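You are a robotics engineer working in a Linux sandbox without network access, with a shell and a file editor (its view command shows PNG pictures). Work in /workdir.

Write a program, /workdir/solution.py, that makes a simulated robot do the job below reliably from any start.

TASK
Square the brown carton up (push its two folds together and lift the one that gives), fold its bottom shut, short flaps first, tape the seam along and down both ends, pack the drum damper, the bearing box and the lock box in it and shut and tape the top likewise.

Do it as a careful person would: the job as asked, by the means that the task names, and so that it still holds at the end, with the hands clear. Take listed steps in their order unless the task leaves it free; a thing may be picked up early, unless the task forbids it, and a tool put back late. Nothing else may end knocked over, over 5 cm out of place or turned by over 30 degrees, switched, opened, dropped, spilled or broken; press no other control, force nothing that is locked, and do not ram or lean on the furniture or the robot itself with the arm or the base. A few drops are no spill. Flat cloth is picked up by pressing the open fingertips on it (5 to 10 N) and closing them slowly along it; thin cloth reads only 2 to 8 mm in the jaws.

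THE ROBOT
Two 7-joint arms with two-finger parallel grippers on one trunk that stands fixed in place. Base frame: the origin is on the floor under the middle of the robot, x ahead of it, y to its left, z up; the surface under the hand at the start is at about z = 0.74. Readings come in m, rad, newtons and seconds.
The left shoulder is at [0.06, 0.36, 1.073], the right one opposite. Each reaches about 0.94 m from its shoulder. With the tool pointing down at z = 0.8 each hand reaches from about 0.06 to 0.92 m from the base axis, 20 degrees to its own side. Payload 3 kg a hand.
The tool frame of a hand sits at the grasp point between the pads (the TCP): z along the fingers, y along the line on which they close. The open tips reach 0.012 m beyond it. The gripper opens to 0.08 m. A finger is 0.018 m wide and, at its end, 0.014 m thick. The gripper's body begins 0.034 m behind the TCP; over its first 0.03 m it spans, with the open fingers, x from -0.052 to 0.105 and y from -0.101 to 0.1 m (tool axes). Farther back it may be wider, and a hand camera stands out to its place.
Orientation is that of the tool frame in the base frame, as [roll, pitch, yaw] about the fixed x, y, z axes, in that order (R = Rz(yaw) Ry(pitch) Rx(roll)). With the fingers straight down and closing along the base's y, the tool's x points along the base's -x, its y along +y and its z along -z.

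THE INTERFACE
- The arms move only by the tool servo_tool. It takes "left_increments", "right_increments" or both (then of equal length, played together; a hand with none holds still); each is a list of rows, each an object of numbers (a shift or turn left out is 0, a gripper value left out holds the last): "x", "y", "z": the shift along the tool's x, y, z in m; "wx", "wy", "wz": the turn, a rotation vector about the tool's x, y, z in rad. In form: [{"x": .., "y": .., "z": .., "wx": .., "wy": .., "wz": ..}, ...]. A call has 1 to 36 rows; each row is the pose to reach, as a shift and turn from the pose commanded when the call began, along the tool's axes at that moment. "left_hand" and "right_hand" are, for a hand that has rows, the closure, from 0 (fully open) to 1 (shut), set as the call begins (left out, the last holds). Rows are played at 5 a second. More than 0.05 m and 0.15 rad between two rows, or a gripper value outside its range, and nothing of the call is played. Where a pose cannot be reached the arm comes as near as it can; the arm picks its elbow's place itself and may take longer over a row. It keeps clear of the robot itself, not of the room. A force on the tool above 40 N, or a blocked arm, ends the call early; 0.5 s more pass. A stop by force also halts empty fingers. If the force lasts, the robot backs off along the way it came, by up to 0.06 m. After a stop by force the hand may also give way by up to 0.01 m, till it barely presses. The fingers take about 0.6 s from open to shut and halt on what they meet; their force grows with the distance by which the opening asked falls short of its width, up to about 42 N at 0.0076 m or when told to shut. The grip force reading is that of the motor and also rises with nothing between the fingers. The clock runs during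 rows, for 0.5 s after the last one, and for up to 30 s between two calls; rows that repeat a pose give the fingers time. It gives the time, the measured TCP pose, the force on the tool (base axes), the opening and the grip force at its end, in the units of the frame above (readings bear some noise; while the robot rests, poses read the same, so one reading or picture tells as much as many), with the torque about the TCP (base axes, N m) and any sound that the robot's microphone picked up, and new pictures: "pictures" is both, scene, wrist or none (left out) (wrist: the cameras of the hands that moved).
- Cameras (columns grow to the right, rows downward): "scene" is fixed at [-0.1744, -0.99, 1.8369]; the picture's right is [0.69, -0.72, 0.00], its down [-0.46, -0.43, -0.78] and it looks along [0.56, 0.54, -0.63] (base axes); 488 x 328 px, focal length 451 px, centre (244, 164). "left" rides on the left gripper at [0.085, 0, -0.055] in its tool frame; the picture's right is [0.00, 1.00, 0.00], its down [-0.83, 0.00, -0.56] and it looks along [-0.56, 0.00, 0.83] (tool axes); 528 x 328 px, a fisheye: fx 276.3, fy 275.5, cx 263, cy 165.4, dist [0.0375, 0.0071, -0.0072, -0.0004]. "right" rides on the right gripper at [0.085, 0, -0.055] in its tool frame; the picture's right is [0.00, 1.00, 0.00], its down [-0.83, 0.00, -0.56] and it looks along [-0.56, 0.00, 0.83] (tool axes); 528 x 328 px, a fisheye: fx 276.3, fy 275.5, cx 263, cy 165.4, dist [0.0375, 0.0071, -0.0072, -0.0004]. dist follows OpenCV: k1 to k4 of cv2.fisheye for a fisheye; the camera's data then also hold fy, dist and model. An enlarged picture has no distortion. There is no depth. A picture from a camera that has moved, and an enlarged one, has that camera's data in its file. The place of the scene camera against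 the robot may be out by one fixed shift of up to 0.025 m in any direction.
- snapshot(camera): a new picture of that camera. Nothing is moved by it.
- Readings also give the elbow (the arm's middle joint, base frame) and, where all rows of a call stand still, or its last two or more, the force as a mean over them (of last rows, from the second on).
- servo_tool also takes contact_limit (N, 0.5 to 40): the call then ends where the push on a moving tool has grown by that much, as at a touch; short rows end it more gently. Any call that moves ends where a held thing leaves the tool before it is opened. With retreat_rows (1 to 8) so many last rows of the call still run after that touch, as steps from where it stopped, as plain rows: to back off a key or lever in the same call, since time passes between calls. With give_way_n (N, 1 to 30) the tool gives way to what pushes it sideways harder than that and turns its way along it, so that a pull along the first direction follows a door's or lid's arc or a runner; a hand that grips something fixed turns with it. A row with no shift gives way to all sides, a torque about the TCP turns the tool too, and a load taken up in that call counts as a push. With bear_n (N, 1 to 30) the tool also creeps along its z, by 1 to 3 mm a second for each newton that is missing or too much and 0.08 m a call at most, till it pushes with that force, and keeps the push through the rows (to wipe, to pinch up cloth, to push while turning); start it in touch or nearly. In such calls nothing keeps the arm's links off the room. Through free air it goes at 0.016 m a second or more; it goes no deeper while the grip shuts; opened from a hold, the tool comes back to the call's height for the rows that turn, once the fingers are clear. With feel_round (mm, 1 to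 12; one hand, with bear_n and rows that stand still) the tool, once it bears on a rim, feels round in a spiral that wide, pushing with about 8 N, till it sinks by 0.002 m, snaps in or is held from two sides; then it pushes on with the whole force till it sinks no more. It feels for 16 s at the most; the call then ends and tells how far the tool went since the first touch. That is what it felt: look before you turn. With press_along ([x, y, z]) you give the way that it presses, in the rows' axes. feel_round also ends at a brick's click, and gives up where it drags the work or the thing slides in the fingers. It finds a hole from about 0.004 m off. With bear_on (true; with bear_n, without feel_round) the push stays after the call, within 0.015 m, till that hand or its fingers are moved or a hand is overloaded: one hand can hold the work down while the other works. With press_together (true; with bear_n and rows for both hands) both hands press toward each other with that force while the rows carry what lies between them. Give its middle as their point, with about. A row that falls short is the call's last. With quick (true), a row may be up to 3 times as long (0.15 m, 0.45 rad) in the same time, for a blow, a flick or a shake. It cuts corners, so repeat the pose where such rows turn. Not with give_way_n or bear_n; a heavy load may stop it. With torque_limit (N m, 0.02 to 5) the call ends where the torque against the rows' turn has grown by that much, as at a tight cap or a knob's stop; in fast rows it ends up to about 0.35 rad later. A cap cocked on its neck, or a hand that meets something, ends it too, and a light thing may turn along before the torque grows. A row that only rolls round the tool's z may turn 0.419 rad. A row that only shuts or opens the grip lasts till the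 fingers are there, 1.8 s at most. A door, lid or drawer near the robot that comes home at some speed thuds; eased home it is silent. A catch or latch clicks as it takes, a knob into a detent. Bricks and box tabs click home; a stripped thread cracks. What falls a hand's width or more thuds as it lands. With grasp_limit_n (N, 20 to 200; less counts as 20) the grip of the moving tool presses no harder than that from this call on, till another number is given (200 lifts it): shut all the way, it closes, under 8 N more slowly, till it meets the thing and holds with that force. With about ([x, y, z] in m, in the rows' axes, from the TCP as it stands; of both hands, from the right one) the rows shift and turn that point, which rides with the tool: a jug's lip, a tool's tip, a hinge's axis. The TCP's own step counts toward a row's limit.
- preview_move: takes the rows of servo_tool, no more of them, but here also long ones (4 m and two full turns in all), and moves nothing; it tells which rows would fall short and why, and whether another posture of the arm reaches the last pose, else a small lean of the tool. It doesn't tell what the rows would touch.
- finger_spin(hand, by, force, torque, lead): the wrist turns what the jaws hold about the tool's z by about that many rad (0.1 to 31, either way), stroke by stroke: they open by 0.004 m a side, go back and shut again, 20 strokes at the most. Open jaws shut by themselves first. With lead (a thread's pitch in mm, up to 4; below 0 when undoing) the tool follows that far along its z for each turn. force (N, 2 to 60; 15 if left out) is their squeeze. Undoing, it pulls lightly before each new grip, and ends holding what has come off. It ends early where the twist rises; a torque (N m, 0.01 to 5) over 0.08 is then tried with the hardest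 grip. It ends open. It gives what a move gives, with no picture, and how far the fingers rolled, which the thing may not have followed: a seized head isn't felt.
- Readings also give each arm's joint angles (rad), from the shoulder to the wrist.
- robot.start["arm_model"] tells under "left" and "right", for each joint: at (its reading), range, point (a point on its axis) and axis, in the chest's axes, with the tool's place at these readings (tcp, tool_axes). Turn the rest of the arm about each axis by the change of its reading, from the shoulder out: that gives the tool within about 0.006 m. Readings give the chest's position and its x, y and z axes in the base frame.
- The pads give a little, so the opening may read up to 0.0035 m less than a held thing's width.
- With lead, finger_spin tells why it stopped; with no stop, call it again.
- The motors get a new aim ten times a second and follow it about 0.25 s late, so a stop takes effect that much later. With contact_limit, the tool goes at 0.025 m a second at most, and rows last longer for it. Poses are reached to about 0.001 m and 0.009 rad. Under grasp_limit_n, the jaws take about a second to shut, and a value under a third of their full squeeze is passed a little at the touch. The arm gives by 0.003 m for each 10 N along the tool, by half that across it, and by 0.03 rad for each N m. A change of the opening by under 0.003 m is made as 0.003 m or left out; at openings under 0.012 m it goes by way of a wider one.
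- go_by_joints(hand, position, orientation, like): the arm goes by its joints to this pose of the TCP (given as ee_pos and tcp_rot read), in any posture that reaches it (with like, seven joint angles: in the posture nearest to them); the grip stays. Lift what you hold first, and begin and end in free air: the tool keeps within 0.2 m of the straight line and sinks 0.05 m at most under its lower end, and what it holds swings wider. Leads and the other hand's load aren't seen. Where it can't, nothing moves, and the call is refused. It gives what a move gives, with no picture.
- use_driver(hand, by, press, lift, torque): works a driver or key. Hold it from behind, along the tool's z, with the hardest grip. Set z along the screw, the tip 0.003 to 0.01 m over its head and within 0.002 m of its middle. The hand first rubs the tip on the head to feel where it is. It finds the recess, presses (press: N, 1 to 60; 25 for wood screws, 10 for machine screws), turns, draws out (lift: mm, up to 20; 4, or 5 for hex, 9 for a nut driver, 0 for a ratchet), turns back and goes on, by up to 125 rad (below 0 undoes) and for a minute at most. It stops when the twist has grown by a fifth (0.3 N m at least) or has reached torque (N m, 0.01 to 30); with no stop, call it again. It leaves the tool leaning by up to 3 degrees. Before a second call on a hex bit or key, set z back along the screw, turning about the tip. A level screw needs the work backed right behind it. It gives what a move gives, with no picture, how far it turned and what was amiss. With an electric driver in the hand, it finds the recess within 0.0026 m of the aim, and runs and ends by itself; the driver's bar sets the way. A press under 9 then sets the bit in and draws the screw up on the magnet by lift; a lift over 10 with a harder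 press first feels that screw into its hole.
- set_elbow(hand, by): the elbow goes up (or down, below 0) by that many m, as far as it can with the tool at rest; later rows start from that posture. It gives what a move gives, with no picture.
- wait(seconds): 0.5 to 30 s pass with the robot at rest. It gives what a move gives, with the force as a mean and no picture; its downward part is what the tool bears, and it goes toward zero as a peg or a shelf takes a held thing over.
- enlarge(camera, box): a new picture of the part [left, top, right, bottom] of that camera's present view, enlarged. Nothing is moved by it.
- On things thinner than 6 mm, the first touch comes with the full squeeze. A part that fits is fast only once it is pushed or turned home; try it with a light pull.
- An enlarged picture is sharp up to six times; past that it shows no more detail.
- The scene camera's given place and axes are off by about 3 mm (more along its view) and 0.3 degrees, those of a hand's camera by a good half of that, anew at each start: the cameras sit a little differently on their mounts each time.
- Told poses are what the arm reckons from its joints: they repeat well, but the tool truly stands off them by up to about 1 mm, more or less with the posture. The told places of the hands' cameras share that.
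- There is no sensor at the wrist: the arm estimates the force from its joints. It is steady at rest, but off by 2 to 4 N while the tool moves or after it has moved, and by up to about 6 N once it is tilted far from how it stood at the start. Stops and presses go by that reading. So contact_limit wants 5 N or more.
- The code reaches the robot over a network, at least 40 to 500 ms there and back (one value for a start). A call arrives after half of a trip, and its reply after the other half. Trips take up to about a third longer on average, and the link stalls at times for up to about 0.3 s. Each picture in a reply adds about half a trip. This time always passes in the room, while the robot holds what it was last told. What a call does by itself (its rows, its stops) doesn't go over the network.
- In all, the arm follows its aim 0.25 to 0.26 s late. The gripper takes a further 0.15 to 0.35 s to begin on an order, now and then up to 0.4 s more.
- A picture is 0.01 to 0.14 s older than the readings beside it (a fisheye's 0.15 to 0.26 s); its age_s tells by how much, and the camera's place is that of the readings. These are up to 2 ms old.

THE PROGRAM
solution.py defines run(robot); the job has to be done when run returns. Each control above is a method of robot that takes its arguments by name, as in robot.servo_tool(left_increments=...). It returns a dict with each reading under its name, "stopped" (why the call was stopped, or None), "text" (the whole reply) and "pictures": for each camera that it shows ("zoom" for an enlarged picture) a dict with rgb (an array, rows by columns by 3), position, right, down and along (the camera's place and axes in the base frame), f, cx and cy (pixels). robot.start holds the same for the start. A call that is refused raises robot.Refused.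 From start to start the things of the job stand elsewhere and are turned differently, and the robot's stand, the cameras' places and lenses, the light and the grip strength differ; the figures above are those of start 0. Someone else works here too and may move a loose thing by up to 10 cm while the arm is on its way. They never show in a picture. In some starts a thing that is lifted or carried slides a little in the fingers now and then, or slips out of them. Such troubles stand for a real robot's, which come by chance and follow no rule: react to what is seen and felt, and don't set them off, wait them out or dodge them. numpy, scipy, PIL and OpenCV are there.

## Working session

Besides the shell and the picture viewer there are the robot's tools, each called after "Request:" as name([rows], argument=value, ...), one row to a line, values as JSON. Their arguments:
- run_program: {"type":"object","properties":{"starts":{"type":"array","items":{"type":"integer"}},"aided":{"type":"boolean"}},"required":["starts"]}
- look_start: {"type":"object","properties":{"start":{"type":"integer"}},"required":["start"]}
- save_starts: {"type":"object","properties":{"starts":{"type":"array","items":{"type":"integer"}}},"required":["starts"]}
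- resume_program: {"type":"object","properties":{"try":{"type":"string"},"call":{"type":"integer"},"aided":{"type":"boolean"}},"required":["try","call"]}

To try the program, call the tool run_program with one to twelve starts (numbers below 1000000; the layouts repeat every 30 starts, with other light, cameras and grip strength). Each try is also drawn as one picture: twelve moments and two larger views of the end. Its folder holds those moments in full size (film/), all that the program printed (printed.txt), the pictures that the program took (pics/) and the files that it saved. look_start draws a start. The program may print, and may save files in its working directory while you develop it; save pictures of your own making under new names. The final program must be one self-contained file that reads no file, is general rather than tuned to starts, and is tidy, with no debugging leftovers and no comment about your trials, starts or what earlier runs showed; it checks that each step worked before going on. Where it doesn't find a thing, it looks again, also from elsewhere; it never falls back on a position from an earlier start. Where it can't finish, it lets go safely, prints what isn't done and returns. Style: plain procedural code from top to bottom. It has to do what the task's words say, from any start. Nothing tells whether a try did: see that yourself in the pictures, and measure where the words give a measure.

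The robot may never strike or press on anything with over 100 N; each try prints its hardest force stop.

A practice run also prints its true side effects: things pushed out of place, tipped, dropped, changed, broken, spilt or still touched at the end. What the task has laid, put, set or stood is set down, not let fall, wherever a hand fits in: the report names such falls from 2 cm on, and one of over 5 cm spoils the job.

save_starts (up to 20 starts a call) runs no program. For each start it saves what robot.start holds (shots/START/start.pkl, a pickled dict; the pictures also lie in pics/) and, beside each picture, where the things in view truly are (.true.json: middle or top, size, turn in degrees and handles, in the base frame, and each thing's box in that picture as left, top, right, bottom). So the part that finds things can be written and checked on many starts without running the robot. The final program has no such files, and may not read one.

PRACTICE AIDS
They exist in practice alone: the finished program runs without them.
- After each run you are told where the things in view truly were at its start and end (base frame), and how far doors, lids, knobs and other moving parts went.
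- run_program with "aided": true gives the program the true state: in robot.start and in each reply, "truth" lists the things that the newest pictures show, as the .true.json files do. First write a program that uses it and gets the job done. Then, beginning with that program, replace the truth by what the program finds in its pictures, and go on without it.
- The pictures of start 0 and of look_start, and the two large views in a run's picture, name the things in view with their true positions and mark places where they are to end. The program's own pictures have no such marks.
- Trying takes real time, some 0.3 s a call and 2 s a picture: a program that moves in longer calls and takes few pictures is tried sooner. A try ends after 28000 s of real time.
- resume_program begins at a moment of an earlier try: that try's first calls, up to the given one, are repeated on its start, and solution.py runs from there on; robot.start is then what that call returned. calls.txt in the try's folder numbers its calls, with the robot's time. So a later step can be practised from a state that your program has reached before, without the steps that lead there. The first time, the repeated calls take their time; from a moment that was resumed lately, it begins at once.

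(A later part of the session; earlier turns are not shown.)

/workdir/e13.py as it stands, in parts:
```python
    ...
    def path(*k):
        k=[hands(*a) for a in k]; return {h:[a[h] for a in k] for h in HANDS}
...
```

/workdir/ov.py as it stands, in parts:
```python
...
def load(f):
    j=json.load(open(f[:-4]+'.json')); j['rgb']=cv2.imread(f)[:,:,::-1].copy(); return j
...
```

Request:
run_program(starts=[20,21,22,23,24,25,26,27,28,29], aided=false)

```text
start 20: the program ran to its end; ended at 736 s after 359 calls; force stops 0; side effects: drum damper was let fall 3 cm into its place; bearing box was let fall 3 cm into its place; picture: runs/081_start20/film.png
truly, at the start (base frame, m): brown carton middle [0.712, -0.142, 0.742], turned -100.0 degrees; drum damper middle [0.751, 0.043, 0.753], turned -14.0 degrees; brown carton inside top [0.668, -0.134, 0.818], turned -100.0 degrees; bearing box middle [0.667, 0.194, 0.752], turned -73.0 degrees; lock box middle [0.837, 0.19, 0.759], turned 29.0 degrees; brown carton back bottom flap middle [0.599, -0.274, 0.751], turned to 0.0 degrees (shut 90.0, open 0.0); brown carton front bottom flap middle [0.625, -0.127, 0.742], turned to 0.0 degrees (shut 90.0, open 0.0); brown carton left bottom flap middle [0.634, -0.098, 0.748], turned to 0.0 degrees (shut 90.0, open 0.0); brown carton back wall middle [0.687, -0.289, 0.751], turned to 178.0 degrees (shut 90.0, open 0.0); brown carton left wall middle [0.717, -0.112, 0.748], turned to 2.0 degrees (shut 90.0, open 0.0); brown carton back top flap middle [0.774, -0.304, 0.751], turned to 0.0 degrees (shut 90.0, open 0.0); brown carton front top flap middle [0.8, -0.157, 0.742], turned to 0.0 degrees (shut 90.0, open 0.0); brown carton left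 top flap middle [0.801, -0.126, 0.748], turned to 0.0 degrees (shut 90.0, open 0.0)
truly, at the end (base frame, m): brown carton middle [0.664, 0.0, 0.792], turned -3.0 degrees; brown carton front top flap middle [0.662, -0.038, 0.843], turned to 90.1 degrees (shut 90.0, open 0.0); brown carton back top flap middle [0.664, -0.116, 0.843], turned to 89.9 degrees (shut 90.0, open 0.0); brown carton left top flap middle [0.595, -0.072, 0.839], turned to 89.8 degrees (shut 90.0, open 0.0); brown carton back wall middle [0.662, -0.154, 0.792], turned to 92.2 degrees (shut 90.0, open 0.0); brown carton right top flap middle [0.732, -0.081, 0.839], turned to 89.8 degrees (shut 90.0, open 0.0); brown carton left wall middle [0.556, -0.072, 0.792], turned to 87.8 degrees (shut 90.0, open 0.0); brown carton right wall middle [0.77, -0.082, 0.792], turned to 87.8 degrees (shut 90.0, open 0.0)
truly, parts that move: brown carton back bottom flap turns from 90 (shut) to 0 (open) degrees: 0 at the start, -0.2 to 90.3 on the way, 90 at the end; brown carton front bottom flap turns from 90 (shut) to 0 (open) degrees: 0 at the start, 0 to 90.3 on the way, 90 at the end; brown carton left bottom flap turns from 90 (shut) to 0 (open) degrees: 0 at the start, 0 to 118.8 on the way, 89.7 at the end; brown carton back wall turns from 90 (shut) to 0 (open) degrees: 178 at the start, 45 to 178 on the way, 92.2 at the end; brown carton left wall turns from 90 (shut) to 0 (open) degrees: 2 at the start, 2 to 135 on the way, 87.8 at the end; brown carton back top flap turns from 90 (shut) to 0 (open) degrees: 0 at the start, -128.9 to 90.3 on the way, 89.9 at the end; brown carton front top flap turns from 90 (shut) to 0 (open) degrees: 0 at the start, -131.4 to 90.3 on the way, 90.1 at the end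; brown carton left top flap turns from 90 (shut) to 0 (open) degrees: 0 at the start, 0 to 90 on the way, 89.8 at the end
The carton is packed and taped at the bottom and the top.

start 21: the program ran to its end; ended at 758 s after 369 calls; force stops 0; side effects: bearing box was let fall 3 cm into its place; lock box was let fall 2 cm into its place; picture: runs/081_start21/film.png
truly, at the start (base frame, m): brown carton middle [0.699, -0.144, 0.742], turned -82.0 degrees; drum damper middle [0.682, 0.068, 0.753], turned 5.0 degrees; brown carton inside top [0.655, -0.15, 0.818], turned -82.0 degrees; bearing box middle [0.67, 0.159, 0.752], turned -89.0 degrees; lock box middle [0.851, 0.171, 0.759], turned -37.0 degrees; brown carton back bottom flap middle [0.633, -0.305, 0.751], turned to 0.0 degrees (shut 90.0, open 0.0); brown carton back wall middle [0.721, -0.292, 0.751], turned to 178.0 degrees (shut 90.0, open 0.0); brown carton front bottom flap middle [0.611, -0.157, 0.742], turned to 0.0 degrees (shut 90.0, open 0.0); brown carton left bottom flap middle [0.611, -0.126, 0.748], turned to 0.0 degrees (shut 90.0, open 0.0); brown carton back top flap middle [0.809, -0.279, 0.751], turned to 0.0 degrees (shut 90.0, open 0.0); brown carton left wall middle [0.695, -0.114, 0.748], turned to 2.0 degrees (shut 90.0, open 0.0); brown carton front top flap middle [0.787, -0.131, 0.742], turned to 0.0 degrees (shut 90.0, open 0.0); brown carton left top flap middle [0.779, -0.102, 0.748], turned to 0.0 degrees (shut 90.0, open 0.0); red tape gun middle [0.814, -0.571, 0.769], turned 26.0 degrees
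truly, at the end (base frame, m): brown carton middle [0.653, -0.002, 0.792], turned -2.0 degrees; brown carton front top flap middle [0.652, -0.04, 0.843], turned to 90.2 degrees (shut 90.0, open 0.0); brown carton back top flap middle [0.653, -0.117, 0.843], turned to 89.9 degrees (shut 90.0, open 0.0); brown carton left top flap middle [0.584, -0.075, 0.839], turned to 89.9 degrees (shut 90.0, open 0.0); brown carton back wall middle [0.652, -0.156, 0.792], turned to 91.7 degrees (shut 90.0, open 0.0); brown carton right top flap middle [0.721, -0.082, 0.839], turned to 89.9 degrees (shut 90.0, open 0.0); brown carton left wall middle [0.546, -0.075, 0.792], turned to 88.3 degrees (shut 90.0, open 0.0); brown carton right wall middle [0.759, -0.083, 0.792], turned to 88.3 degrees (shut 90.0, open 0.0)
truly, parts that move: brown carton back bottom flap turns from 90 (shut) to 0 (open) degrees: 0 at the start, -0.3 to 90.3 on the way, 90 at the end; brown carton back wall turns from 90 (shut) to 0 (open) degrees: 178 at the start, 45 to 178 on the way, 91.7 at the end; brown carton front bottom flap turns from 90 (shut) to 0 (open) degrees: 0 at the start, 0 to 90.3 on the way, 90 at the end; brown carton left bottom flap turns from 90 (shut) to 0 (open) degrees: 0 at the start, 0 to 117.4 on the way, 89.7 at the end; brown carton back top flap turns from 90 (shut) to 0 (open) degrees: 0 at the start, -131.2 to 90.3 on the way, 89.9 at the end; brown carton left wall turns from 90 (shut) to 0 (open) degrees: 2 at the start, 2 to 135 on the way, 88.3 at the end; brown carton front top flap turns from 90 (shut) to 0 (open) degrees: 0 at the start, -132.5 to 90.3 on the way, 90.2 at the end; brown carton left top flap turns from 90 (shut) to 0 (open) degrees: 0 at the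 start, 0 to 90 on the way, 89.9 at the end
The carton is packed and taped at the bottom and the top.

start 22: the program ran to its end; ended at 709 s after 351 calls; force stops 0; side effects: drum damper was let fall 3 cm into its place; bearing box was let fall 3 cm into its place; lock box was let fall 2 cm into its place; picture: runs/081_start22/film.png
truly, at the start (base frame, m): brown carton middle [0.733, -0.1, 0.742], turned -94.0 degrees; drum damper middle [0.738, 0.054, 0.753], turned 7.0 degrees; brown carton inside top [0.689, -0.097, 0.818], turned -94.0 degrees; bearing box middle [0.604, 0.175, 0.752], turned -103.0 degrees; lock box middle [0.792, 0.233, 0.759], turned 29.0 degrees; brown carton back bottom flap middle [0.634, -0.243, 0.751], turned to 0.0 degrees (shut 90.0, open 0.0); brown carton right bottom flap middle [0.636, -0.273, 0.744], turned to -0.0 degrees (shut 90.0, open 0.0); brown carton front bottom flap middle [0.645, -0.094, 0.742], turned to 0.0 degrees (shut 90.0, open 0.0); brown carton left bottom flap middle [0.651, -0.064, 0.748], turned to 0.0 degrees (shut 90.0, open 0.0); brown carton back wall middle [0.723, -0.249, 0.751], turned to 178.0 degrees (shut 90.0, open 0.0); brown carton right wall middle [0.721, -0.28, 0.744], turned to 2.0 degrees (shut 90.0, open 0.0); brown carton left wall middle [0.736, -0.07, 0.748], turned to 2.0 degrees (shut 90.0, open 0.0); brown carton back top flap middle [0.811, -0.256, 0.751], turned to 0.0 degrees (shut 90.0, open 0.0); brown carton right top flap middle [0.805, -0.286, 0.744], turned to -0.0 degrees (shut 90.0, open 0.0)
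truly, at the end (base frame, m): brown carton middle [0.658, -0.001, 0.792], turned -2.0 degrees; brown carton front top flap middle [0.656, -0.039, 0.843], turned to 90.2 degrees (shut 90.0, open 0.0); brown carton back top flap middle [0.658, -0.117, 0.843], turned to 89.9 degrees (shut 90.0, open 0.0); brown carton left top flap middle [0.589, -0.074, 0.839], turned to 89.8 degrees (shut 90.0, open 0.0); brown carton back wall middle [0.657, -0.155, 0.792], turned to 92.2 degrees (shut 90.0, open 0.0); brown carton right top flap middle [0.726, -0.082, 0.839], turned to 89.9 degrees (shut 90.0, open 0.0); brown carton left wall middle [0.55, -0.074, 0.792], turned to 87.8 degrees (shut 90.0, open 0.0); brown carton right wall middle [0.764, -0.083, 0.792], turned to 87.8 degrees (shut 90.0, open 0.0)
truly, parts that move: brown carton back bottom flap turns from 90 (shut) to 0 (open) degrees: 0 at the start, -0.2 to 90.1 on the way, 90 at the end; brown carton right bottom flap turns from 90 (shut) to 0 (open) degrees: -0 at the start, -0 to 118.6 on the way, 89.7 at the end; brown carton front bottom flap turns from 90 (shut) to 0 (open) degrees: 0 at the start, 0 to 90.3 on the way, 90 at the end; brown carton left bottom flap turns from 90 (shut) to 0 (open) degrees: 0 at the start, 0 to 116.9 on the way, 89.7 at the end; brown carton back wall turns from 90 (shut) to 0 (open) degrees: 178 at the start, 45.3 to 178 on the way, 92.2 at the end; brown carton right wall turns from 90 (shut) to 0 (open) degrees: 2 at the start, 2 to 134.7 on the way, 87.8 at the end; brown carton left wall turns from 90 (shut) to 0 (open) degrees: 2 at the start, 2 to 134.7 on the way, 87.8 at the end; brown carton back top flap turns from 90 (shut) to 0 (open) degrees: 0 at the start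, -131.3 to 90.3 on the way, 89.9 at the end
The carton is packed and taped at the bottom and the top.

start 23: the program ran to its end; ended at 937 s after 448 calls; force stops 0; side effects: drum damper was let fall 2 cm into its place; bearing box was let fall 3 cm into its place; lock box was let fall 2 cm into its place; picture: runs/081_start23/film.png
truly, at the start (base frame, m): brown carton middle [0.719, -0.161, 0.742], turned -77.0 degrees; drum damper middle [0.788, 0.081, 0.753], turned -7.0 degrees; brown carton inside top [0.675, -0.171, 0.818], turned -77.0 degrees; bearing box middle [0.594, 0.159, 0.752], turned -74.0 degrees; lock box middle [0.796, 0.227, 0.759], turned -44.0 degrees; brown carton front bottom flap middle [0.632, -0.181, 0.742], turned to 0.0 degrees (shut 90.0, open 0.0); brown carton back bottom flap middle [0.666, -0.327, 0.751], turned to 0.0 degrees (shut 90.0, open 0.0); brown carton left bottom flap middle [0.629, -0.151, 0.748], turned to 0.0 degrees (shut 90.0, open 0.0); brown carton back wall middle [0.753, -0.307, 0.751], turned to 178.0 degrees (shut 90.0, open 0.0); brown carton left wall middle [0.712, -0.131, 0.748], turned to 2.0 degrees (shut 90.0, open 0.0); brown carton left top flap middle [0.794, -0.112, 0.748], turned to 0.0 degrees (shut 90.0, open 0.0); brown carton front top flap middle [0.805, -0.14, 0.742], turned to 0.0 degrees (shut 90.0, open 0.0); brown carton back top flap middle [0.839, -0.286, 0.751], turned to 0.0 degrees (shut 90.0, open 0.0); red tape gun middle [0.762, -0.529, 0.769], turned 34.0 degrees
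truly, at the end (base frame, m): brown carton middle [0.655, -0.005, 0.792], turned 0.0 degrees; brown carton front top flap middle [0.655, -0.043, 0.843], turned to 90.1 degrees (shut 90.0, open 0.0); brown carton back top flap middle [0.659, -0.12, 0.843], turned to 89.8 degrees (shut 90.0, open 0.0); brown carton left top flap middle [0.588, -0.08, 0.839], turned to 89.7 degrees (shut 90.0, open 0.0); brown carton back wall middle [0.659, -0.158, 0.792], turned to 91.7 degrees (shut 90.0, open 0.0); brown carton right top flap middle [0.726, -0.083, 0.839], turned to 89.7 degrees (shut 90.0, open 0.0); brown carton left wall middle [0.55, -0.081, 0.792], turned to 88.3 degrees (shut 90.0, open 0.0); brown carton right wall middle [0.764, -0.082, 0.792], turned to 88.3 degrees (shut 90.0, open 0.0); red tape gun middle [0.759, -0.523, 0.769], turned 36.0 degrees
truly, parts that move: brown carton front bottom flap turns from 90 (shut) to 0 (open) degrees: 0 at the start, 0 to 90.3 on the way, 90 at the end; brown carton back bottom flap turns from 90 (shut) to 0 (open) degrees: 0 at the start, -0.2 to 90.2 on the way, 90 at the end; brown carton left bottom flap turns from 90 (shut) to 0 (open) degrees: 0 at the start, 0 to 117.4 on the way, 89.7 at the end; brown carton back wall turns from 90 (shut) to 0 (open) degrees: 178 at the start, 45 to 178 on the way, 91.7 at the end; brown carton left wall turns from 90 (shut) to 0 (open) degrees: 2 at the start, 2 to 135 on the way, 88.3 at the end; brown carton left top flap turns from 90 (shut) to 0 (open) degrees: 0 at the start, 0 to 90 on the way, 89.7 at the end; brown carton front top flap turns from 90 (shut) to 0 (open) degrees: 0 at the start, -132.6 to 90.3 on the way, 90.1 at the end; brown carton back top flap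 turns from 90 (shut) to 0 (open) degrees: 0 at the start, -132.5 to 90.3 on the way, 89.8 at the end
Taping the top anew: the strip broke on the way.
The carton is packed and taped at the bottom and the top.

start 24: the program ran to its end; ended at 839 s after 358 calls; force stops 0; side effects: drum damper was let fall 3 cm into its place; bearing box was let fall 4 cm into its place; lock box was let fall 2 cm into its place; picture: runs/081_start24/film.png
truly, at the start (base frame, m): brown carton middle [0.713, -0.172, 0.742], turned -103.0 degrees; drum damper middle [0.81, 0.062, 0.753], turned -7.0 degrees; brown carton inside top [0.669, -0.162, 0.818], turned -103.0 degrees; bearing box middle [0.68, 0.234, 0.752], turned -50.0 degrees; lock box middle [0.856, 0.156, 0.759], turned -36.0 degrees; brown carton back bottom flap middle [0.592, -0.298, 0.751], turned to 0.0 degrees (shut 90.0, open 0.0); brown carton right bottom flap middle [0.589, -0.328, 0.744], turned to -0.0 degrees (shut 90.0, open 0.0); brown carton front bottom flap middle [0.626, -0.152, 0.742], turned to 0.0 degrees (shut 90.0, open 0.0); brown carton left bottom flap middle [0.637, -0.123, 0.748], turned to 0.0 degrees (shut 90.0, open 0.0); brown carton back wall middle [0.679, -0.318, 0.751], turned to 178.0 degrees (shut 90.0, open 0.0); brown carton right wall middle [0.672, -0.347, 0.744], turned to 2.0 degrees (shut 90.0, open 0.0); brown carton left wall middle [0.72, -0.142, 0.748], turned to 2.0 degrees (shut 90.0, open 0.0)
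truly, at the end (base frame, m): brown carton middle [0.656, -0.002, 0.792], turned -1.0 degrees; brown carton front top flap middle [0.655, -0.04, 0.843], turned to 90.2 degrees (shut 90.0, open 0.0); brown carton back top flap middle [0.658, -0.117, 0.843], turned to 89.9 degrees (shut 90.0, open 0.0); brown carton left top flap middle [0.588, -0.077, 0.839], turned to 89.9 degrees (shut 90.0, open 0.0); brown carton back wall middle [0.658, -0.156, 0.792], turned to 91.8 degrees (shut 90.0, open 0.0); brown carton right top flap middle [0.725, -0.081, 0.839], turned to 89.9 degrees (shut 90.0, open 0.0); brown carton left wall middle [0.55, -0.077, 0.792], turned to 88.2 degrees (shut 90.0, open 0.0); brown carton right wall middle [0.763, -0.08, 0.792], turned to 88.2 degrees (shut 90.0, open 0.0); red tape gun middle [0.758, -0.528, 0.769], turned 28.0 degrees
truly, parts that move: brown carton back bottom flap turns from 90 (shut) to 0 (open) degrees: 0 at the start, -0.2 to 90.3 on the way, 90 at the end; brown carton right bottom flap turns from 90 (shut) to 0 (open) degrees: -0 at the start, -0 to 117.6 on the way, 89.7 at the end; brown carton front bottom flap turns from 90 (shut) to 0 (open) degrees: 0 at the start, 0 to 90.3 on the way, 90 at the end; brown carton left bottom flap turns from 90 (shut) to 0 (open) degrees: 0 at the start, 0 to 119.1 on the way, 89.7 at the end; brown carton back wall turns from 90 (shut) to 0 (open) degrees: 178 at the start, 45 to 178 on the way, 91.8 at the end; brown carton right wall turns from 90 (shut) to 0 (open) degrees: 2 at the start, 2 to 135 on the way, 88.2 at the end; brown carton left wall turns from 90 (shut) to 0 (open) degrees: 2 at the start, 2 to 135 on the way, 88.2 at the end; brown carton back top flap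 turns from 90 (shut) to 0 (open) degrees: 0 at the start, -129.1 to 90.3 on the way, 89.9 at the end
The carton is packed and taped at the bottom and the top.

start 25: the program ran to its end; ended at 821 s after 387 calls; force stops 0; side effects: bearing box was let fall 4 cm into its place; picture: runs/081_start25/film.png
truly, at the start (base frame, m): brown carton middle [0.747, -0.152, 0.742], turned -93.0 degrees; drum damper middle [0.789, 0.038, 0.753], turned 11.0 degrees; brown carton inside top [0.702, -0.15, 0.818], turned -93.0 degrees; bearing box middle [0.662, 0.178, 0.752], turned -59.0 degrees; lock box middle [0.779, 0.181, 0.759], turned 2.0 degrees; brown carton back bottom flap middle [0.65, -0.297, 0.751], turned to 0.0 degrees (shut 90.0, open 0.0); brown carton right bottom flap middle [0.653, -0.328, 0.744], turned to -0.0 degrees (shut 90.0, open 0.0); brown carton front bottom flap middle [0.658, -0.148, 0.742], turned to 0.0 degrees (shut 90.0, open 0.0); brown carton back wall middle [0.739, -0.302, 0.751], turned to 178.0 degrees (shut 90.0, open 0.0); brown carton right wall middle [0.737, -0.332, 0.744], turned to 2.0 degrees (shut 90.0, open 0.0); brown carton left bottom flap middle [0.664, -0.118, 0.748], turned to 0.0 degrees (shut 90.0, open 0.0); brown carton left wall middle [0.748, -0.122, 0.748], turned to 2.0 degrees (shut 90.0, open 0.0); brown carton back top flap middle [0.828, -0.307, 0.751], turned to 0.0 degrees (shut 90.0, open 0.0); brown carton right top flap middle [0.822, -0.337, 0.744], turned to -0.0 degrees (shut 90.0, open 0.0); red tape gun middle [0.734, -0.588, 0.769], turned 21.0 degrees; brown carton front top flap middle [0.836, -0.157, 0.742], turned to 0.0 degrees (shut 90.0, open 0.0)
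truly, at the end (base frame, m): brown carton middle [0.659, -0.002, 0.792], turned 0.0 degrees; brown carton front top flap middle [0.659, -0.04, 0.843], turned to 90.2 degrees (shut 90.0, open 0.0); brown carton back top flap middle [0.662, -0.117, 0.843], turned to 90.0 degrees (shut 90.0, open 0.0); brown carton left top flap middle [0.592, -0.077, 0.839], turned to 89.9 degrees (shut 90.0, open 0.0); brown carton back wall middle [0.662, -0.156, 0.792], turned to 91.5 degrees (shut 90.0, open 0.0); brown carton right top flap middle [0.729, -0.08, 0.839], turned to 89.9 degrees (shut 90.0, open 0.0); brown carton left wall middle [0.554, -0.078, 0.792], turned to 88.5 degrees (shut 90.0, open 0.0); brown carton right wall middle [0.767, -0.079, 0.792], turned to 88.5 degrees (shut 90.0, open 0.0)
truly, parts that move: brown carton back bottom flap turns from 90 (shut) to 0 (open) degrees: 0 at the start, -0.1 to 90.2 on the way, 90 at the end; brown carton right bottom flap turns from 90 (shut) to 0 (open) degrees: -0 at the start, -0 to 118.2 on the way, 89.7 at the end; brown carton front bottom flap turns from 90 (shut) to 0 (open) degrees: 0 at the start, 0 to 90.3 on the way, 90 at the end; brown carton back wall turns from 90 (shut) to 0 (open) degrees: 178 at the start, 45 to 178 on the way, 91.5 at the end; brown carton right wall turns from 90 (shut) to 0 (open) degrees: 2 at the start, 2 to 135 on the way, 88.5 at the end; brown carton left bottom flap turns from 90 (shut) to 0 (open) degrees: 0 at the start, 0 to 116.8 on the way, 89.7 at the end; brown carton left wall turns from 90 (shut) to 0 (open) degrees: 2 at the start, 2 to 135 on the way, 88.5 at the end; brown carton back top flap turns from 90 (shut) to 0 (open) degrees: 0 at the start, -128.3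 to 90.3 on the way, 90 at the end
The carton is packed and taped at the bottom and the top.

start 26: the program ran to its end; ended at 713 s after 359 calls; force stops 0; side effects: drum damper was let fall 2 cm into its place; bearing box was let fall 4 cm into its place; picture: runs/081_start26/film.png
truly, at the start (base frame, m): brown carton middle [0.697, -0.166, 0.742], turned -59.0 degrees; drum damper middle [0.806, 0.084, 0.753], turned 25.0 degrees; brown carton inside top [0.659, -0.189, 0.818], turned -59.0 degrees; bearing box middle [0.599, 0.135, 0.752], turned -83.0 degrees; lock box middle [0.834, 0.181, 0.759], turned -1.0 degrees; brown carton back bottom flap middle [0.699, -0.34, 0.751], turned to 0.0 degrees (shut 90.0, open 0.0); brown carton front bottom flap middle [0.621, -0.212, 0.742], turned to 0.0 degrees (shut 90.0, open 0.0); brown carton left bottom flap middle [0.609, -0.184, 0.748], turned to 0.0 degrees (shut 90.0, open 0.0); brown carton back wall middle [0.775, -0.294, 0.751], turned to 178.0 degrees (shut 90.0, open 0.0); brown carton left wall middle [0.681, -0.14, 0.748], turned to 2.0 degrees (shut 90.0, open 0.0); brown carton back top flap middle [0.851, -0.248, 0.751], turned to 0.0 degrees (shut 90.0, open 0.0); brown carton front top flap middle [0.773, -0.12, 0.742], turned to 0.0 degrees (shut 90.0, open 0.0); brown carton left top flap middle [0.754, -0.096, 0.748], turned to 0.0 degrees (shut 90.0, open 0.0); red tape gun middle [0.869, -0.554, 0.769], turned 15.0 degrees
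truly, at the end (base frame, m): brown carton middle [0.664, -0.004, 0.792], turned -2.0 degrees; brown carton front top flap middle [0.663, -0.043, 0.843], turned to 90.2 degrees (shut 90.0, open 0.0); brown carton back top flap middle [0.666, -0.12, 0.843], turned to 89.9 degrees (shut 90.0, open 0.0); brown carton left top flap middle [0.596, -0.078, 0.839], turned to 89.9 degrees (shut 90.0, open 0.0); brown carton back wall middle [0.665, -0.158, 0.792], turned to 91.8 degrees (shut 90.0, open 0.0); brown carton right top flap middle [0.733, -0.084, 0.839], turned to 89.9 degrees (shut 90.0, open 0.0); brown carton left wall middle [0.558, -0.078, 0.792], turned to 88.2 degrees (shut 90.0, open 0.0); brown carton right wall middle [0.771, -0.084, 0.792], turned to 88.2 degrees (shut 90.0, open 0.0)
truly, parts that move: brown carton back bottom flap turns from 90 (shut) to 0 (open) degrees: 0 at the start, -0.3 to 90 on the way, 90 at the end; brown carton front bottom flap turns from 90 (shut) to 0 (open) degrees: 0 at the start, 0 to 90.3 on the way, 90 at the end; brown carton left bottom flap turns from 90 (shut) to 0 (open) degrees: 0 at the start, 0 to 117.8 on the way, 89.7 at the end; brown carton back wall turns from 90 (shut) to 0 (open) degrees: 178 at the start, 45 to 178 on the way, 91.8 at the end; brown carton left wall turns from 90 (shut) to 0 (open) degrees: 2 at the start, 2 to 135 on the way, 88.2 at the end; brown carton back top flap turns from 90 (shut) to 0 (open) degrees: 0 at the start, -128.6 to 90.3 on the way, 89.9 at the end; brown carton front top flap turns from 90 (shut) to 0 (open) degrees: 0 at the start, -135.9 to 90.3 on the way, 90.2 at the end; brown carton left top flap turns from 90 (shut) to 0 (open) degrees: 0 at the start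, 0 to 90 on the way, 89.9 at the end
The carton is packed and taped at the bottom and the top.

start 27: the program ran to its end; ended at 789 s after 353 calls; force stops 0; side effects: drum damper was let fall 3 cm into its place; bearing box was let fall 4 cm into its place; picture: runs/081_start27/film.png
truly, at the start (base frame, m): brown carton middle [0.714, -0.168, 0.742], turned -69.0 degrees; drum damper middle [0.693, 0.044, 0.753], turned -29.0 degrees; brown carton inside top [0.673, -0.184, 0.818], turned -69.0 degrees; bearing box middle [0.591, 0.155, 0.752], turned -87.0 degrees; lock box middle [0.809, 0.2, 0.759], turned 1.0 degrees; brown carton left bottom flap middle [0.624, -0.17, 0.748], turned to 0.0 degrees (shut 90.0, open 0.0); brown carton front bottom flap middle [0.631, -0.2, 0.742], turned to 0.0 degrees (shut 90.0, open 0.0); brown carton back bottom flap middle [0.686, -0.34, 0.751], turned to 0.0 degrees (shut 90.0, open 0.0); brown carton right bottom flap middle [0.7, -0.366, 0.744], turned to -0.0 degrees (shut 90.0, open 0.0); brown carton left wall middle [0.703, -0.14, 0.748], turned to 2.0 degrees (shut 90.0, open 0.0); brown carton back wall middle [0.769, -0.307, 0.751], turned to 178.0 degrees (shut 90.0, open 0.0); brown carton left top flap middle [0.782, -0.109, 0.748], turned to 0.0 degrees (shut 90.0, open 0.0)
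truly, at the end (base frame, m): brown carton middle [0.658, -0.005, 0.792], turned -3.0 degrees; brown carton back top flap middle [0.656, -0.121, 0.843], turned to 90.0 degrees (shut 90.0, open 0.0); brown carton front top flap middle [0.656, -0.043, 0.843], turned to 90.2 degrees (shut 90.0, open 0.0); brown carton left top flap middle [0.588, -0.078, 0.839], turned to 89.9 degrees (shut 90.0, open 0.0); brown carton back wall middle [0.654, -0.159, 0.792], turned to 91.4 degrees (shut 90.0, open 0.0); brown carton right top flap middle [0.725, -0.086, 0.839], turned to 89.9 degrees (shut 90.0, open 0.0); brown carton left wall middle [0.549, -0.077, 0.792], turned to 88.6 degrees (shut 90.0, open 0.0); brown carton right wall middle [0.763, -0.087, 0.792], turned to 88.6 degrees (shut 90.0, open 0.0)
truly, parts that move: brown carton left bottom flap turns from 90 (shut) to 0 (open) degrees: 0 at the start, 0 to 119.7 on the way, 89.7 at the end; brown carton front bottom flap turns from 90 (shut) to 0 (open) degrees: 0 at the start, 0 to 90.3 on the way, 90 at the end; brown carton back bottom flap turns from 90 (shut) to 0 (open) degrees: 0 at the start, -0.2 to 90 on the way, 90 at the end; brown carton right bottom flap turns from 90 (shut) to 0 (open) degrees: -0 at the start, -0 to 119.2 on the way, 89.7 at the end; brown carton left wall turns from 90 (shut) to 0 (open) degrees: 2 at the start, 2 to 135 on the way, 88.6 at the end; brown carton back wall turns from 90 (shut) to 0 (open) degrees: 178 at the start, 45 to 178 on the way, 91.4 at the end; brown carton left top flap turns from 90 (shut) to 0 (open) degrees: 0 at the start, 0 to 90 on the way, 89.9 at the end; brown carton front top flap turns from 90 (shut) to 0 (open) degrees: 0 at the start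, -131.4 to 90.3 on the way, 90.2 at the end
The carton is packed and taped at the bottom and the top.

start 28: the program ran to its end; ended at 835 s after 400 calls; force stops 0; side effects: drum damper was let fall 3 cm into its place; bearing box was let fall 4 cm into its place; picture: runs/081_start28/film.png
truly, at the start (base frame, m): drum damper middle [0.743, 0.057, 0.753], turned 10.0 degrees; brown carton inside top [0.716, -0.138, 0.818], turned -125.0 degrees; bearing box middle [0.63, 0.192, 0.752], turned -77.0 degrees; lock box middle [0.754, 0.158, 0.759], turned 4.0 degrees; brown carton back bottom flap middle [0.594, -0.236, 0.751], turned to 0.0 degrees (shut 90.0, open 0.0); brown carton right bottom flap middle [0.58, -0.263, 0.744], turned to -0.0 degrees (shut 90.0, open 0.0); brown carton back wall middle [0.667, -0.287, 0.751], turned to 178.0 degrees (shut 90.0, open 0.0); brown carton right wall middle [0.65, -0.312, 0.744], turned to 2.0 degrees (shut 90.0, open 0.0); brown carton front bottom flap middle [0.679, -0.113, 0.742], turned to 0.0 degrees (shut 90.0, open 0.0); brown carton right top flap middle [0.72, -0.36, 0.744], turned to -0.0 degrees (shut 90.0, open 0.0); brown carton back top flap middle [0.74, -0.338, 0.751], turned to 0.0 degrees (shut 90.0, open 0.0); brown carton left bottom flap middle [0.7, -0.091, 0.748], turned to 0.0 degrees (shut 90.0, open 0.0); brown carton left wall middle [0.77, -0.139, 0.748], turned to 2.0 degrees (shut 90.0, open 0.0); brown carton front top flap middle [0.826, -0.214, 0.742], turned to 0.0 degrees (shut 90.0, open 0.0); brown carton left top flap middle [0.84, -0.187, 0.748], turned to 0.0 degrees (shut 90.0, open 0.0)
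truly, at the end (base frame, m): brown carton middle [0.656, -0.004, 0.792], turned -1.0 degrees; brown carton front top flap middle [0.655, -0.042, 0.843], turned to 90.2 degrees (shut 90.0, open 0.0); brown carton back top flap middle [0.658, -0.12, 0.843], turned to 90.0 degrees (shut 90.0, open 0.0); brown carton left top flap middle [0.588, -0.079, 0.839], turned to 89.9 degrees (shut 90.0, open 0.0); brown carton back wall middle [0.657, -0.158, 0.792], turned to 91.8 degrees (shut 90.0, open 0.0); brown carton right top flap middle [0.725, -0.084, 0.839], turned to 89.9 degrees (shut 90.0, open 0.0); brown carton left wall middle [0.55, -0.079, 0.792], turned to 88.2 degrees (shut 90.0, open 0.0); brown carton right wall middle [0.763, -0.083, 0.792], turned to 88.2 degrees (shut 90.0, open 0.0)
truly, parts that move: brown carton back bottom flap turns from 90 (shut) to 0 (open) degrees: 0 at the start, -0.1 to 90.1 on the way, 90 at the end; brown carton right bottom flap turns from 90 (shut) to 0 (open) degrees: -0 at the start, -0 to 117.9 on the way, 89.7 at the end; brown carton back wall turns from 90 (shut) to 0 (open) degrees: 178 at the start, 45 to 178 on the way, 91.8 at the end; brown carton right wall turns from 90 (shut) to 0 (open) degrees: 2 at the start, 2 to 135 on the way, 88.2 at the end; brown carton front bottom flap turns from 90 (shut) to 0 (open) degrees: 0 at the start, 0 to 90.3 on the way, 90 at the end; brown carton right top flap turns from 90 (shut) to 0 (open) degrees: -0 at the start, -0 to 90 on the way, 89.9 at the end; brown carton back top flap turns from 90 (shut) to 0 (open) degrees: 0 at the start, -131.6 to 90.3 on the way, 90 at the end; brown carton left bottom flap turns from 90 (shut) to 0 (open) degrees: 0 at the start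, 0 to 117.5 on the way, 89.7 at the end
The carton is packed and taped at the bottom and the top.

start 29: the program ran to its end; ended at 1080 s after 457 calls; force stops 0; side effects: drum damper was let fall 2 cm into its place; bearing box was let fall 4 cm into its place; picture: runs/081_start29/film.png
truly, at the start (base frame, m): brown carton middle [0.654, -0.127, 0.742], turned -93.0 degrees; drum damper middle [0.663, 0.052, 0.753], turned -28.0 degrees; brown carton inside top [0.609, -0.124, 0.818], turned -93.0 degrees; bearing box middle [0.642, 0.215, 0.752], turned -55.0 degrees; lock box middle [0.752, 0.196, 0.759], turned -44.0 degrees; brown carton back bottom flap middle [0.557, -0.272, 0.751], turned to 0.0 degrees (shut 90.0, open 0.0); brown carton back wall middle [0.645, -0.277, 0.751], turned to 178.0 degrees (shut 90.0, open 0.0); brown carton right bottom flap middle [0.559, -0.302, 0.744], turned to -0.0 degrees (shut 90.0, open 0.0); brown carton front bottom flap middle [0.565, -0.122, 0.742], turned to 0.0 degrees (shut 90.0, open 0.0); brown carton right wall middle [0.643, -0.307, 0.744], turned to 2.0 degrees (shut 90.0, open 0.0); brown carton left bottom flap middle [0.571, -0.092, 0.748], turned to 0.0 degrees (shut 90.0, open 0.0); brown carton left wall middle [0.656, -0.097, 0.748], turned to 2.0 degrees (shut 90.0, open 0.0); brown carton back top flap middle [0.734, -0.282, 0.751], turned to 0.0 degrees (shut 90.0, open 0.0); brown carton right top flap middle [0.728, -0.312, 0.744], turned to -0.0 degrees (shut 90.0, open 0.0); brown carton front top flap middle [0.742, -0.132, 0.742], turned to 0.0 degrees (shut 90.0, open 0.0); brown carton left top flap middle [0.74, -0.102, 0.748], turned to 0.0 degrees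 (shut 90.0, open 0.0)
truly, at the end (base frame, m): brown carton middle [0.661, -0.004, 0.792], turned 0.0 degrees; brown carton back top flap middle [0.664, -0.119, 0.843], turned to 89.9 degrees (shut 90.0, open 0.0); brown carton front top flap middle [0.661, -0.042, 0.843], turned to 90.1 degrees (shut 90.0, open 0.0); brown carton left top flap middle [0.594, -0.08, 0.839], turned to 89.8 degrees (shut 90.0, open 0.0); brown carton back wall middle [0.664, -0.157, 0.792], turned to 91.3 degrees (shut 90.0, open 0.0); brown carton right top flap middle [0.731, -0.081, 0.839], turned to 89.8 degrees (shut 90.0, open 0.0); brown carton left wall middle [0.555, -0.081, 0.792], turned to 88.7 degrees (shut 90.0, open 0.0); brown carton right wall middle [0.769, -0.081, 0.792], turned to 88.7 degrees (shut 90.0, open 0.0)
truly, parts that move: brown carton back bottom flap turns from 90 (shut) to 0 (open) degrees: 0 at the start, -0.2 to 90.2 on the way, 90 at the end; brown carton back wall turns from 90 (shut) to 0 (open) degrees: 178 at the start, 45 to 178 on the way, 91.3 at the end; brown carton right bottom flap turns from 90 (shut) to 0 (open) degrees: -0 at the start, -0 to 117.9 on the way, 89.7 at the end; brown carton front bottom flap turns from 90 (shut) to 0 (open) degrees: 0 at the start, 0 to 90.3 on the way, 90 at the end; brown carton right wall turns from 90 (shut) to 0 (open) degrees: 2 at the start, 2 to 135 on the way, 88.7 at the end; brown carton left bottom flap turns from 90 (shut) to 0 (open) degrees: 0 at the start, 0 to 117.2 on the way, 89.7 at the end; brown carton left wall turns from 90 (shut) to 0 (open) degrees: 2 at the start, 2 to 135 on the way, 88.7 at the end; brown carton back top flap turns from 90 (shut) to 0 (open) degrees: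 0 at the start, -129.7 to 90.3 on the way, 89.9 at the end
The carton is packed and taped at the bottom and the top.
```

```bash
cd /workdir; ls runs/081_start20 runs/081_start20/film; ls runs/081_start20/pics | wc -l; ls runs/081_start20/pics | tail -20; head -5 runs/081_start20/calls.txt; cat mont.py
```

```text
runs/081_start20:
calls.txt
film
film.png
pics
printed.txt
solution.py

runs/081_start20/film:
00_0s.png
01_26s.png
02_62s.png
03_91s.png
04_136s.png
05_171s.png
06_239s.png
07_304s.png
08_428s.png
09_533s.png
10_692s.png
11_736s.png
122
336_right.json
336_right.png
376_right.json
376_right.png
380_right.json
380_right.png
389_right.json
389_right.png
393_left.json
393_left.png
394_right.json
394_right.png
396_left.json
396_left.png
397_right.json
397_right.png
401_left.json
401_left.png
407_right.json
407_right.png
1 1.8 s servo_tool
2 2.9 s wait
3 3.0 s snapshot
4 3.1 s snapshot
5 6.8 s servo_tool
import sys, cv2, numpy as np
def mont(files, out, cols=3, scale=1.0, label=True):
    ims=[]
    for f in files:
        im=cv2.imread(f)
        im=cv2.resize(im,None,fx=scale,fy=scale,interpolation=cv2.INTER_CUBIC if scale>1 else cv2.INTER_AREA)
        if label: cv2.putText(im,'/'.join(f.split('/')[-3:]),(3,12),0,0.4,(0,255,255),1)
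        ims.append(im)
    h=max(i.shape[0] for i in ims); w=max(i.shape[1] for i in ims)
    rows=(len(ims)+cols-1)//cols
    M=np.zeros((rows*h,cols*w,3),np.uint8)
    for k,i in enumerate(ims):
        M[k//cols*h:k//cols*h+i.shape[0],k%cols*w:k%cols*w+i.shape[1]]=i
    cv2.imwrite(out,M)
if __name__=='__main__':
    mont(sys.argv[4:],sys.argv[1],int(sys.argv[2]),float(sys.argv[3]))
```

View /workdir/runs/081_start23/film.png

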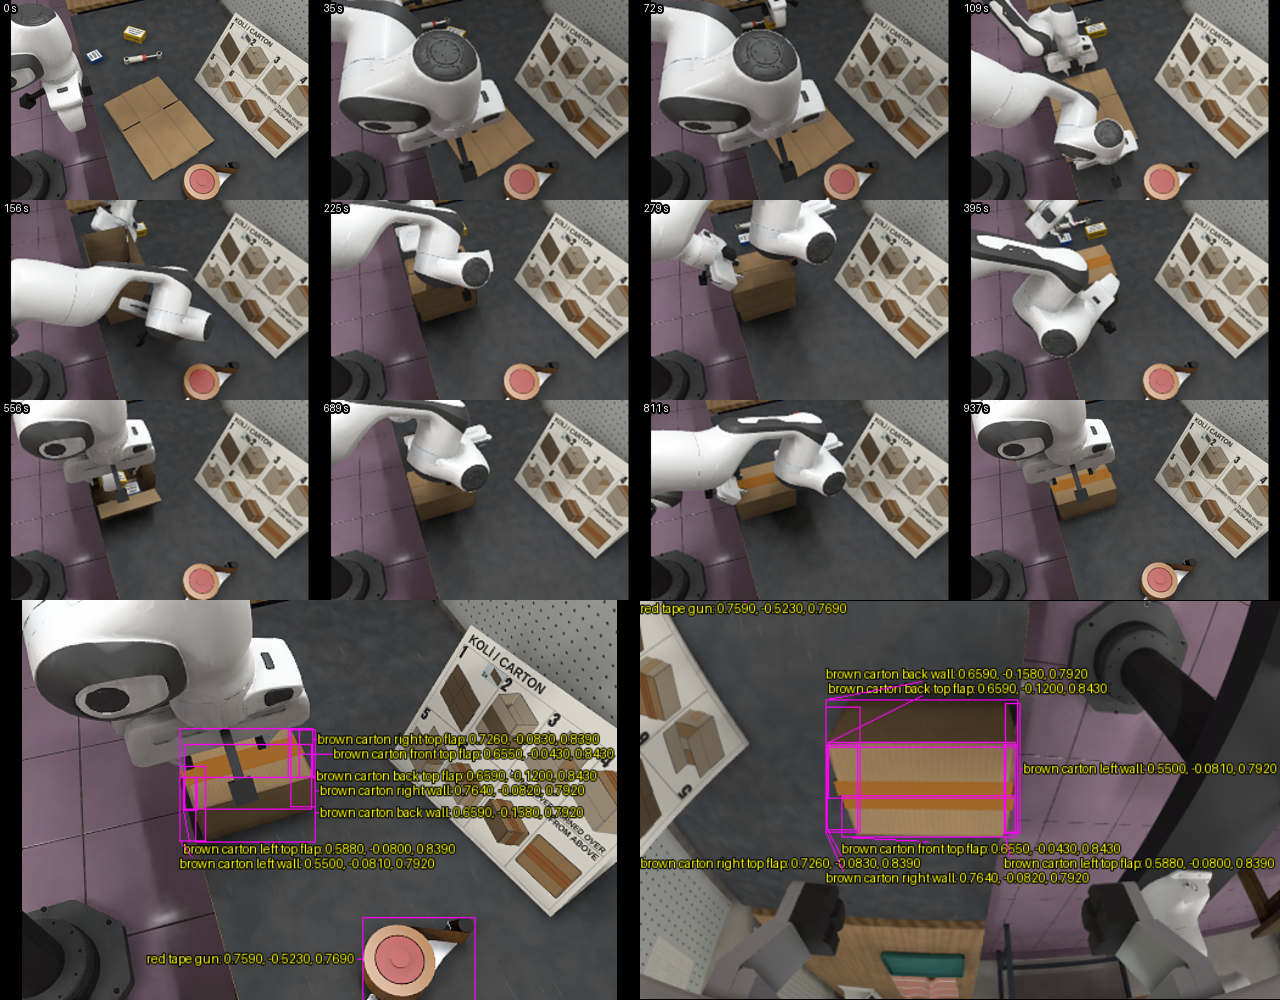

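```bash
cd /workdir && cat > v/verify.py <<'EOF'
import sys, glob, json, os, cv2, numpy as np
sys.path.insert(0,'/workdir')
run=sys.argv[1]; out=sys.argv[2]; starts=sys.argv[3:]
rows=[]
for s in starts:
    d=f'runs/{run}_start{s}/pics'
    fs=sorted(glob.glob(d+'/*.png'),key=lambda f:int(os.path.basename(f).split('_')[0]))
    info=[(f,json.load(open(f[:-4]+'.json'))) for f in fs if 'scene' not in f]
    # end views: consecutive left then right pictures low, near the carton's ends
    ends=[]
    for i,(f,j) in enumerate(info[:-1]):
        p=np.array(j['position']); q=np.array(info[i+1][1]['position'])
        if 'left' in f and 'right' in info[i+1][0] and p[0]<0.5 and q[0]>0.82 and abs(p[1]-q[1])<0.1 and p[2]<1.0:
            ends.append(i)
    pick=[]
    for i in (ends[0],ends[-1]) if len(ends)>1 else ends:
        pick+= [info[i-1][0],info[i][0],info[i+1][0]]
    ims=[]
    for f in pick:
        im=cv2.imread(f)[10:270,134:394].copy(); im=cv2.resize(im,(208,208),interpolation=cv2.INTER_AREA)
        cv2.putText(im,f'{s} '+os.path.basename(f)[:-4],(3,12),0,0.4,(0,255,255),1); ims.append(im)
    while len(ims)<6: ims.append(np.zeros((208,208,3),np.uint8))
    print(s,len(ends),[os.path.basename(info[i][0]) for i in ends])
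    rows.append(np.hstack(ims))
cv2.imwrite(out,np.vstack(rows))
EOF
python3 v/verify.py 081 v/a.png 20 21 22 23 24; python3 v/verify.py 081 v/b.png 25 26 27 28 29
```

```text
20 1 ['401_left.png']
21 1 ['413_left.png']
22 1 ['392_left.png']
23 1 ['497_left.png']
24 1 ['403_left.png']
25 1 ['433_left.png']
26 1 ['403_left.png']
27 1 ['398_left.png']
28 1 ['445_left.png']
29 1 ['506_left.png']
```

```bash
cd /workdir && ls runs/081_start20/pics/*.png | xargs -n1 basename | tr '\n' ' '; echo; grep -c snapshot runs/081_start20/calls.txt
```

```text
000_left.png 000_right.png 000_scene.png 003_left.png 004_right.png 011_left.png 027_left.png 028_right.png 039_left.png 040_right.png 062_left.png 063_right.png 076_left.png 077_right.png 088_left.png 089_right.png 101_left.png 102_right.png 130_right.png 138_right.png 142_right.png 188_right.png 191_left.png 192_right.png 194_left.png 195_right.png 200_left.png 205_right.png 217_left.png 218_right.png 229_left.png 230_right.png 239_left.png 240_right.png 244_left.png 255_left.png 256_right.png 258_left.png 259_right.png 263_left.png 274_left.png 275_right.png 277_left.png 278_right.png 283_left.png 294_left.png 295_right.png 297_left.png 298_right.png 325_right.png 333_right.png 336_right.png 376_right.png 380_right.png 389_right.png 393_left.png 394_right.png 396_left.png 397_right.png 401_left.png 407_right.png 
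58
```

```bash
cd /workdir && sed -i 's/p\[2\]<1.0:/p[2]<1.06:/' v/verify.py && python3 v/verify.py 081 v/a.png 20 21 22 23 24; python3 v/verify.py 081 v/b.png 25 26 27 28 29
```

```text
20 2 ['200_left.png', '401_left.png']
21 2 ['225_left.png', '413_left.png']
22 2 ['200_left.png', '392_left.png']
23 2 ['226_left.png', '497_left.png']
24 2 ['214_left.png', '403_left.png']
25 2 ['228_left.png', '433_left.png']
26 2 ['213_left.png', '403_left.png']
27 2 ['210_left.png', '398_left.png']
28 2 ['213_left.png', '445_left.png']
29 2 ['213_left.png', '506_left.png']
```

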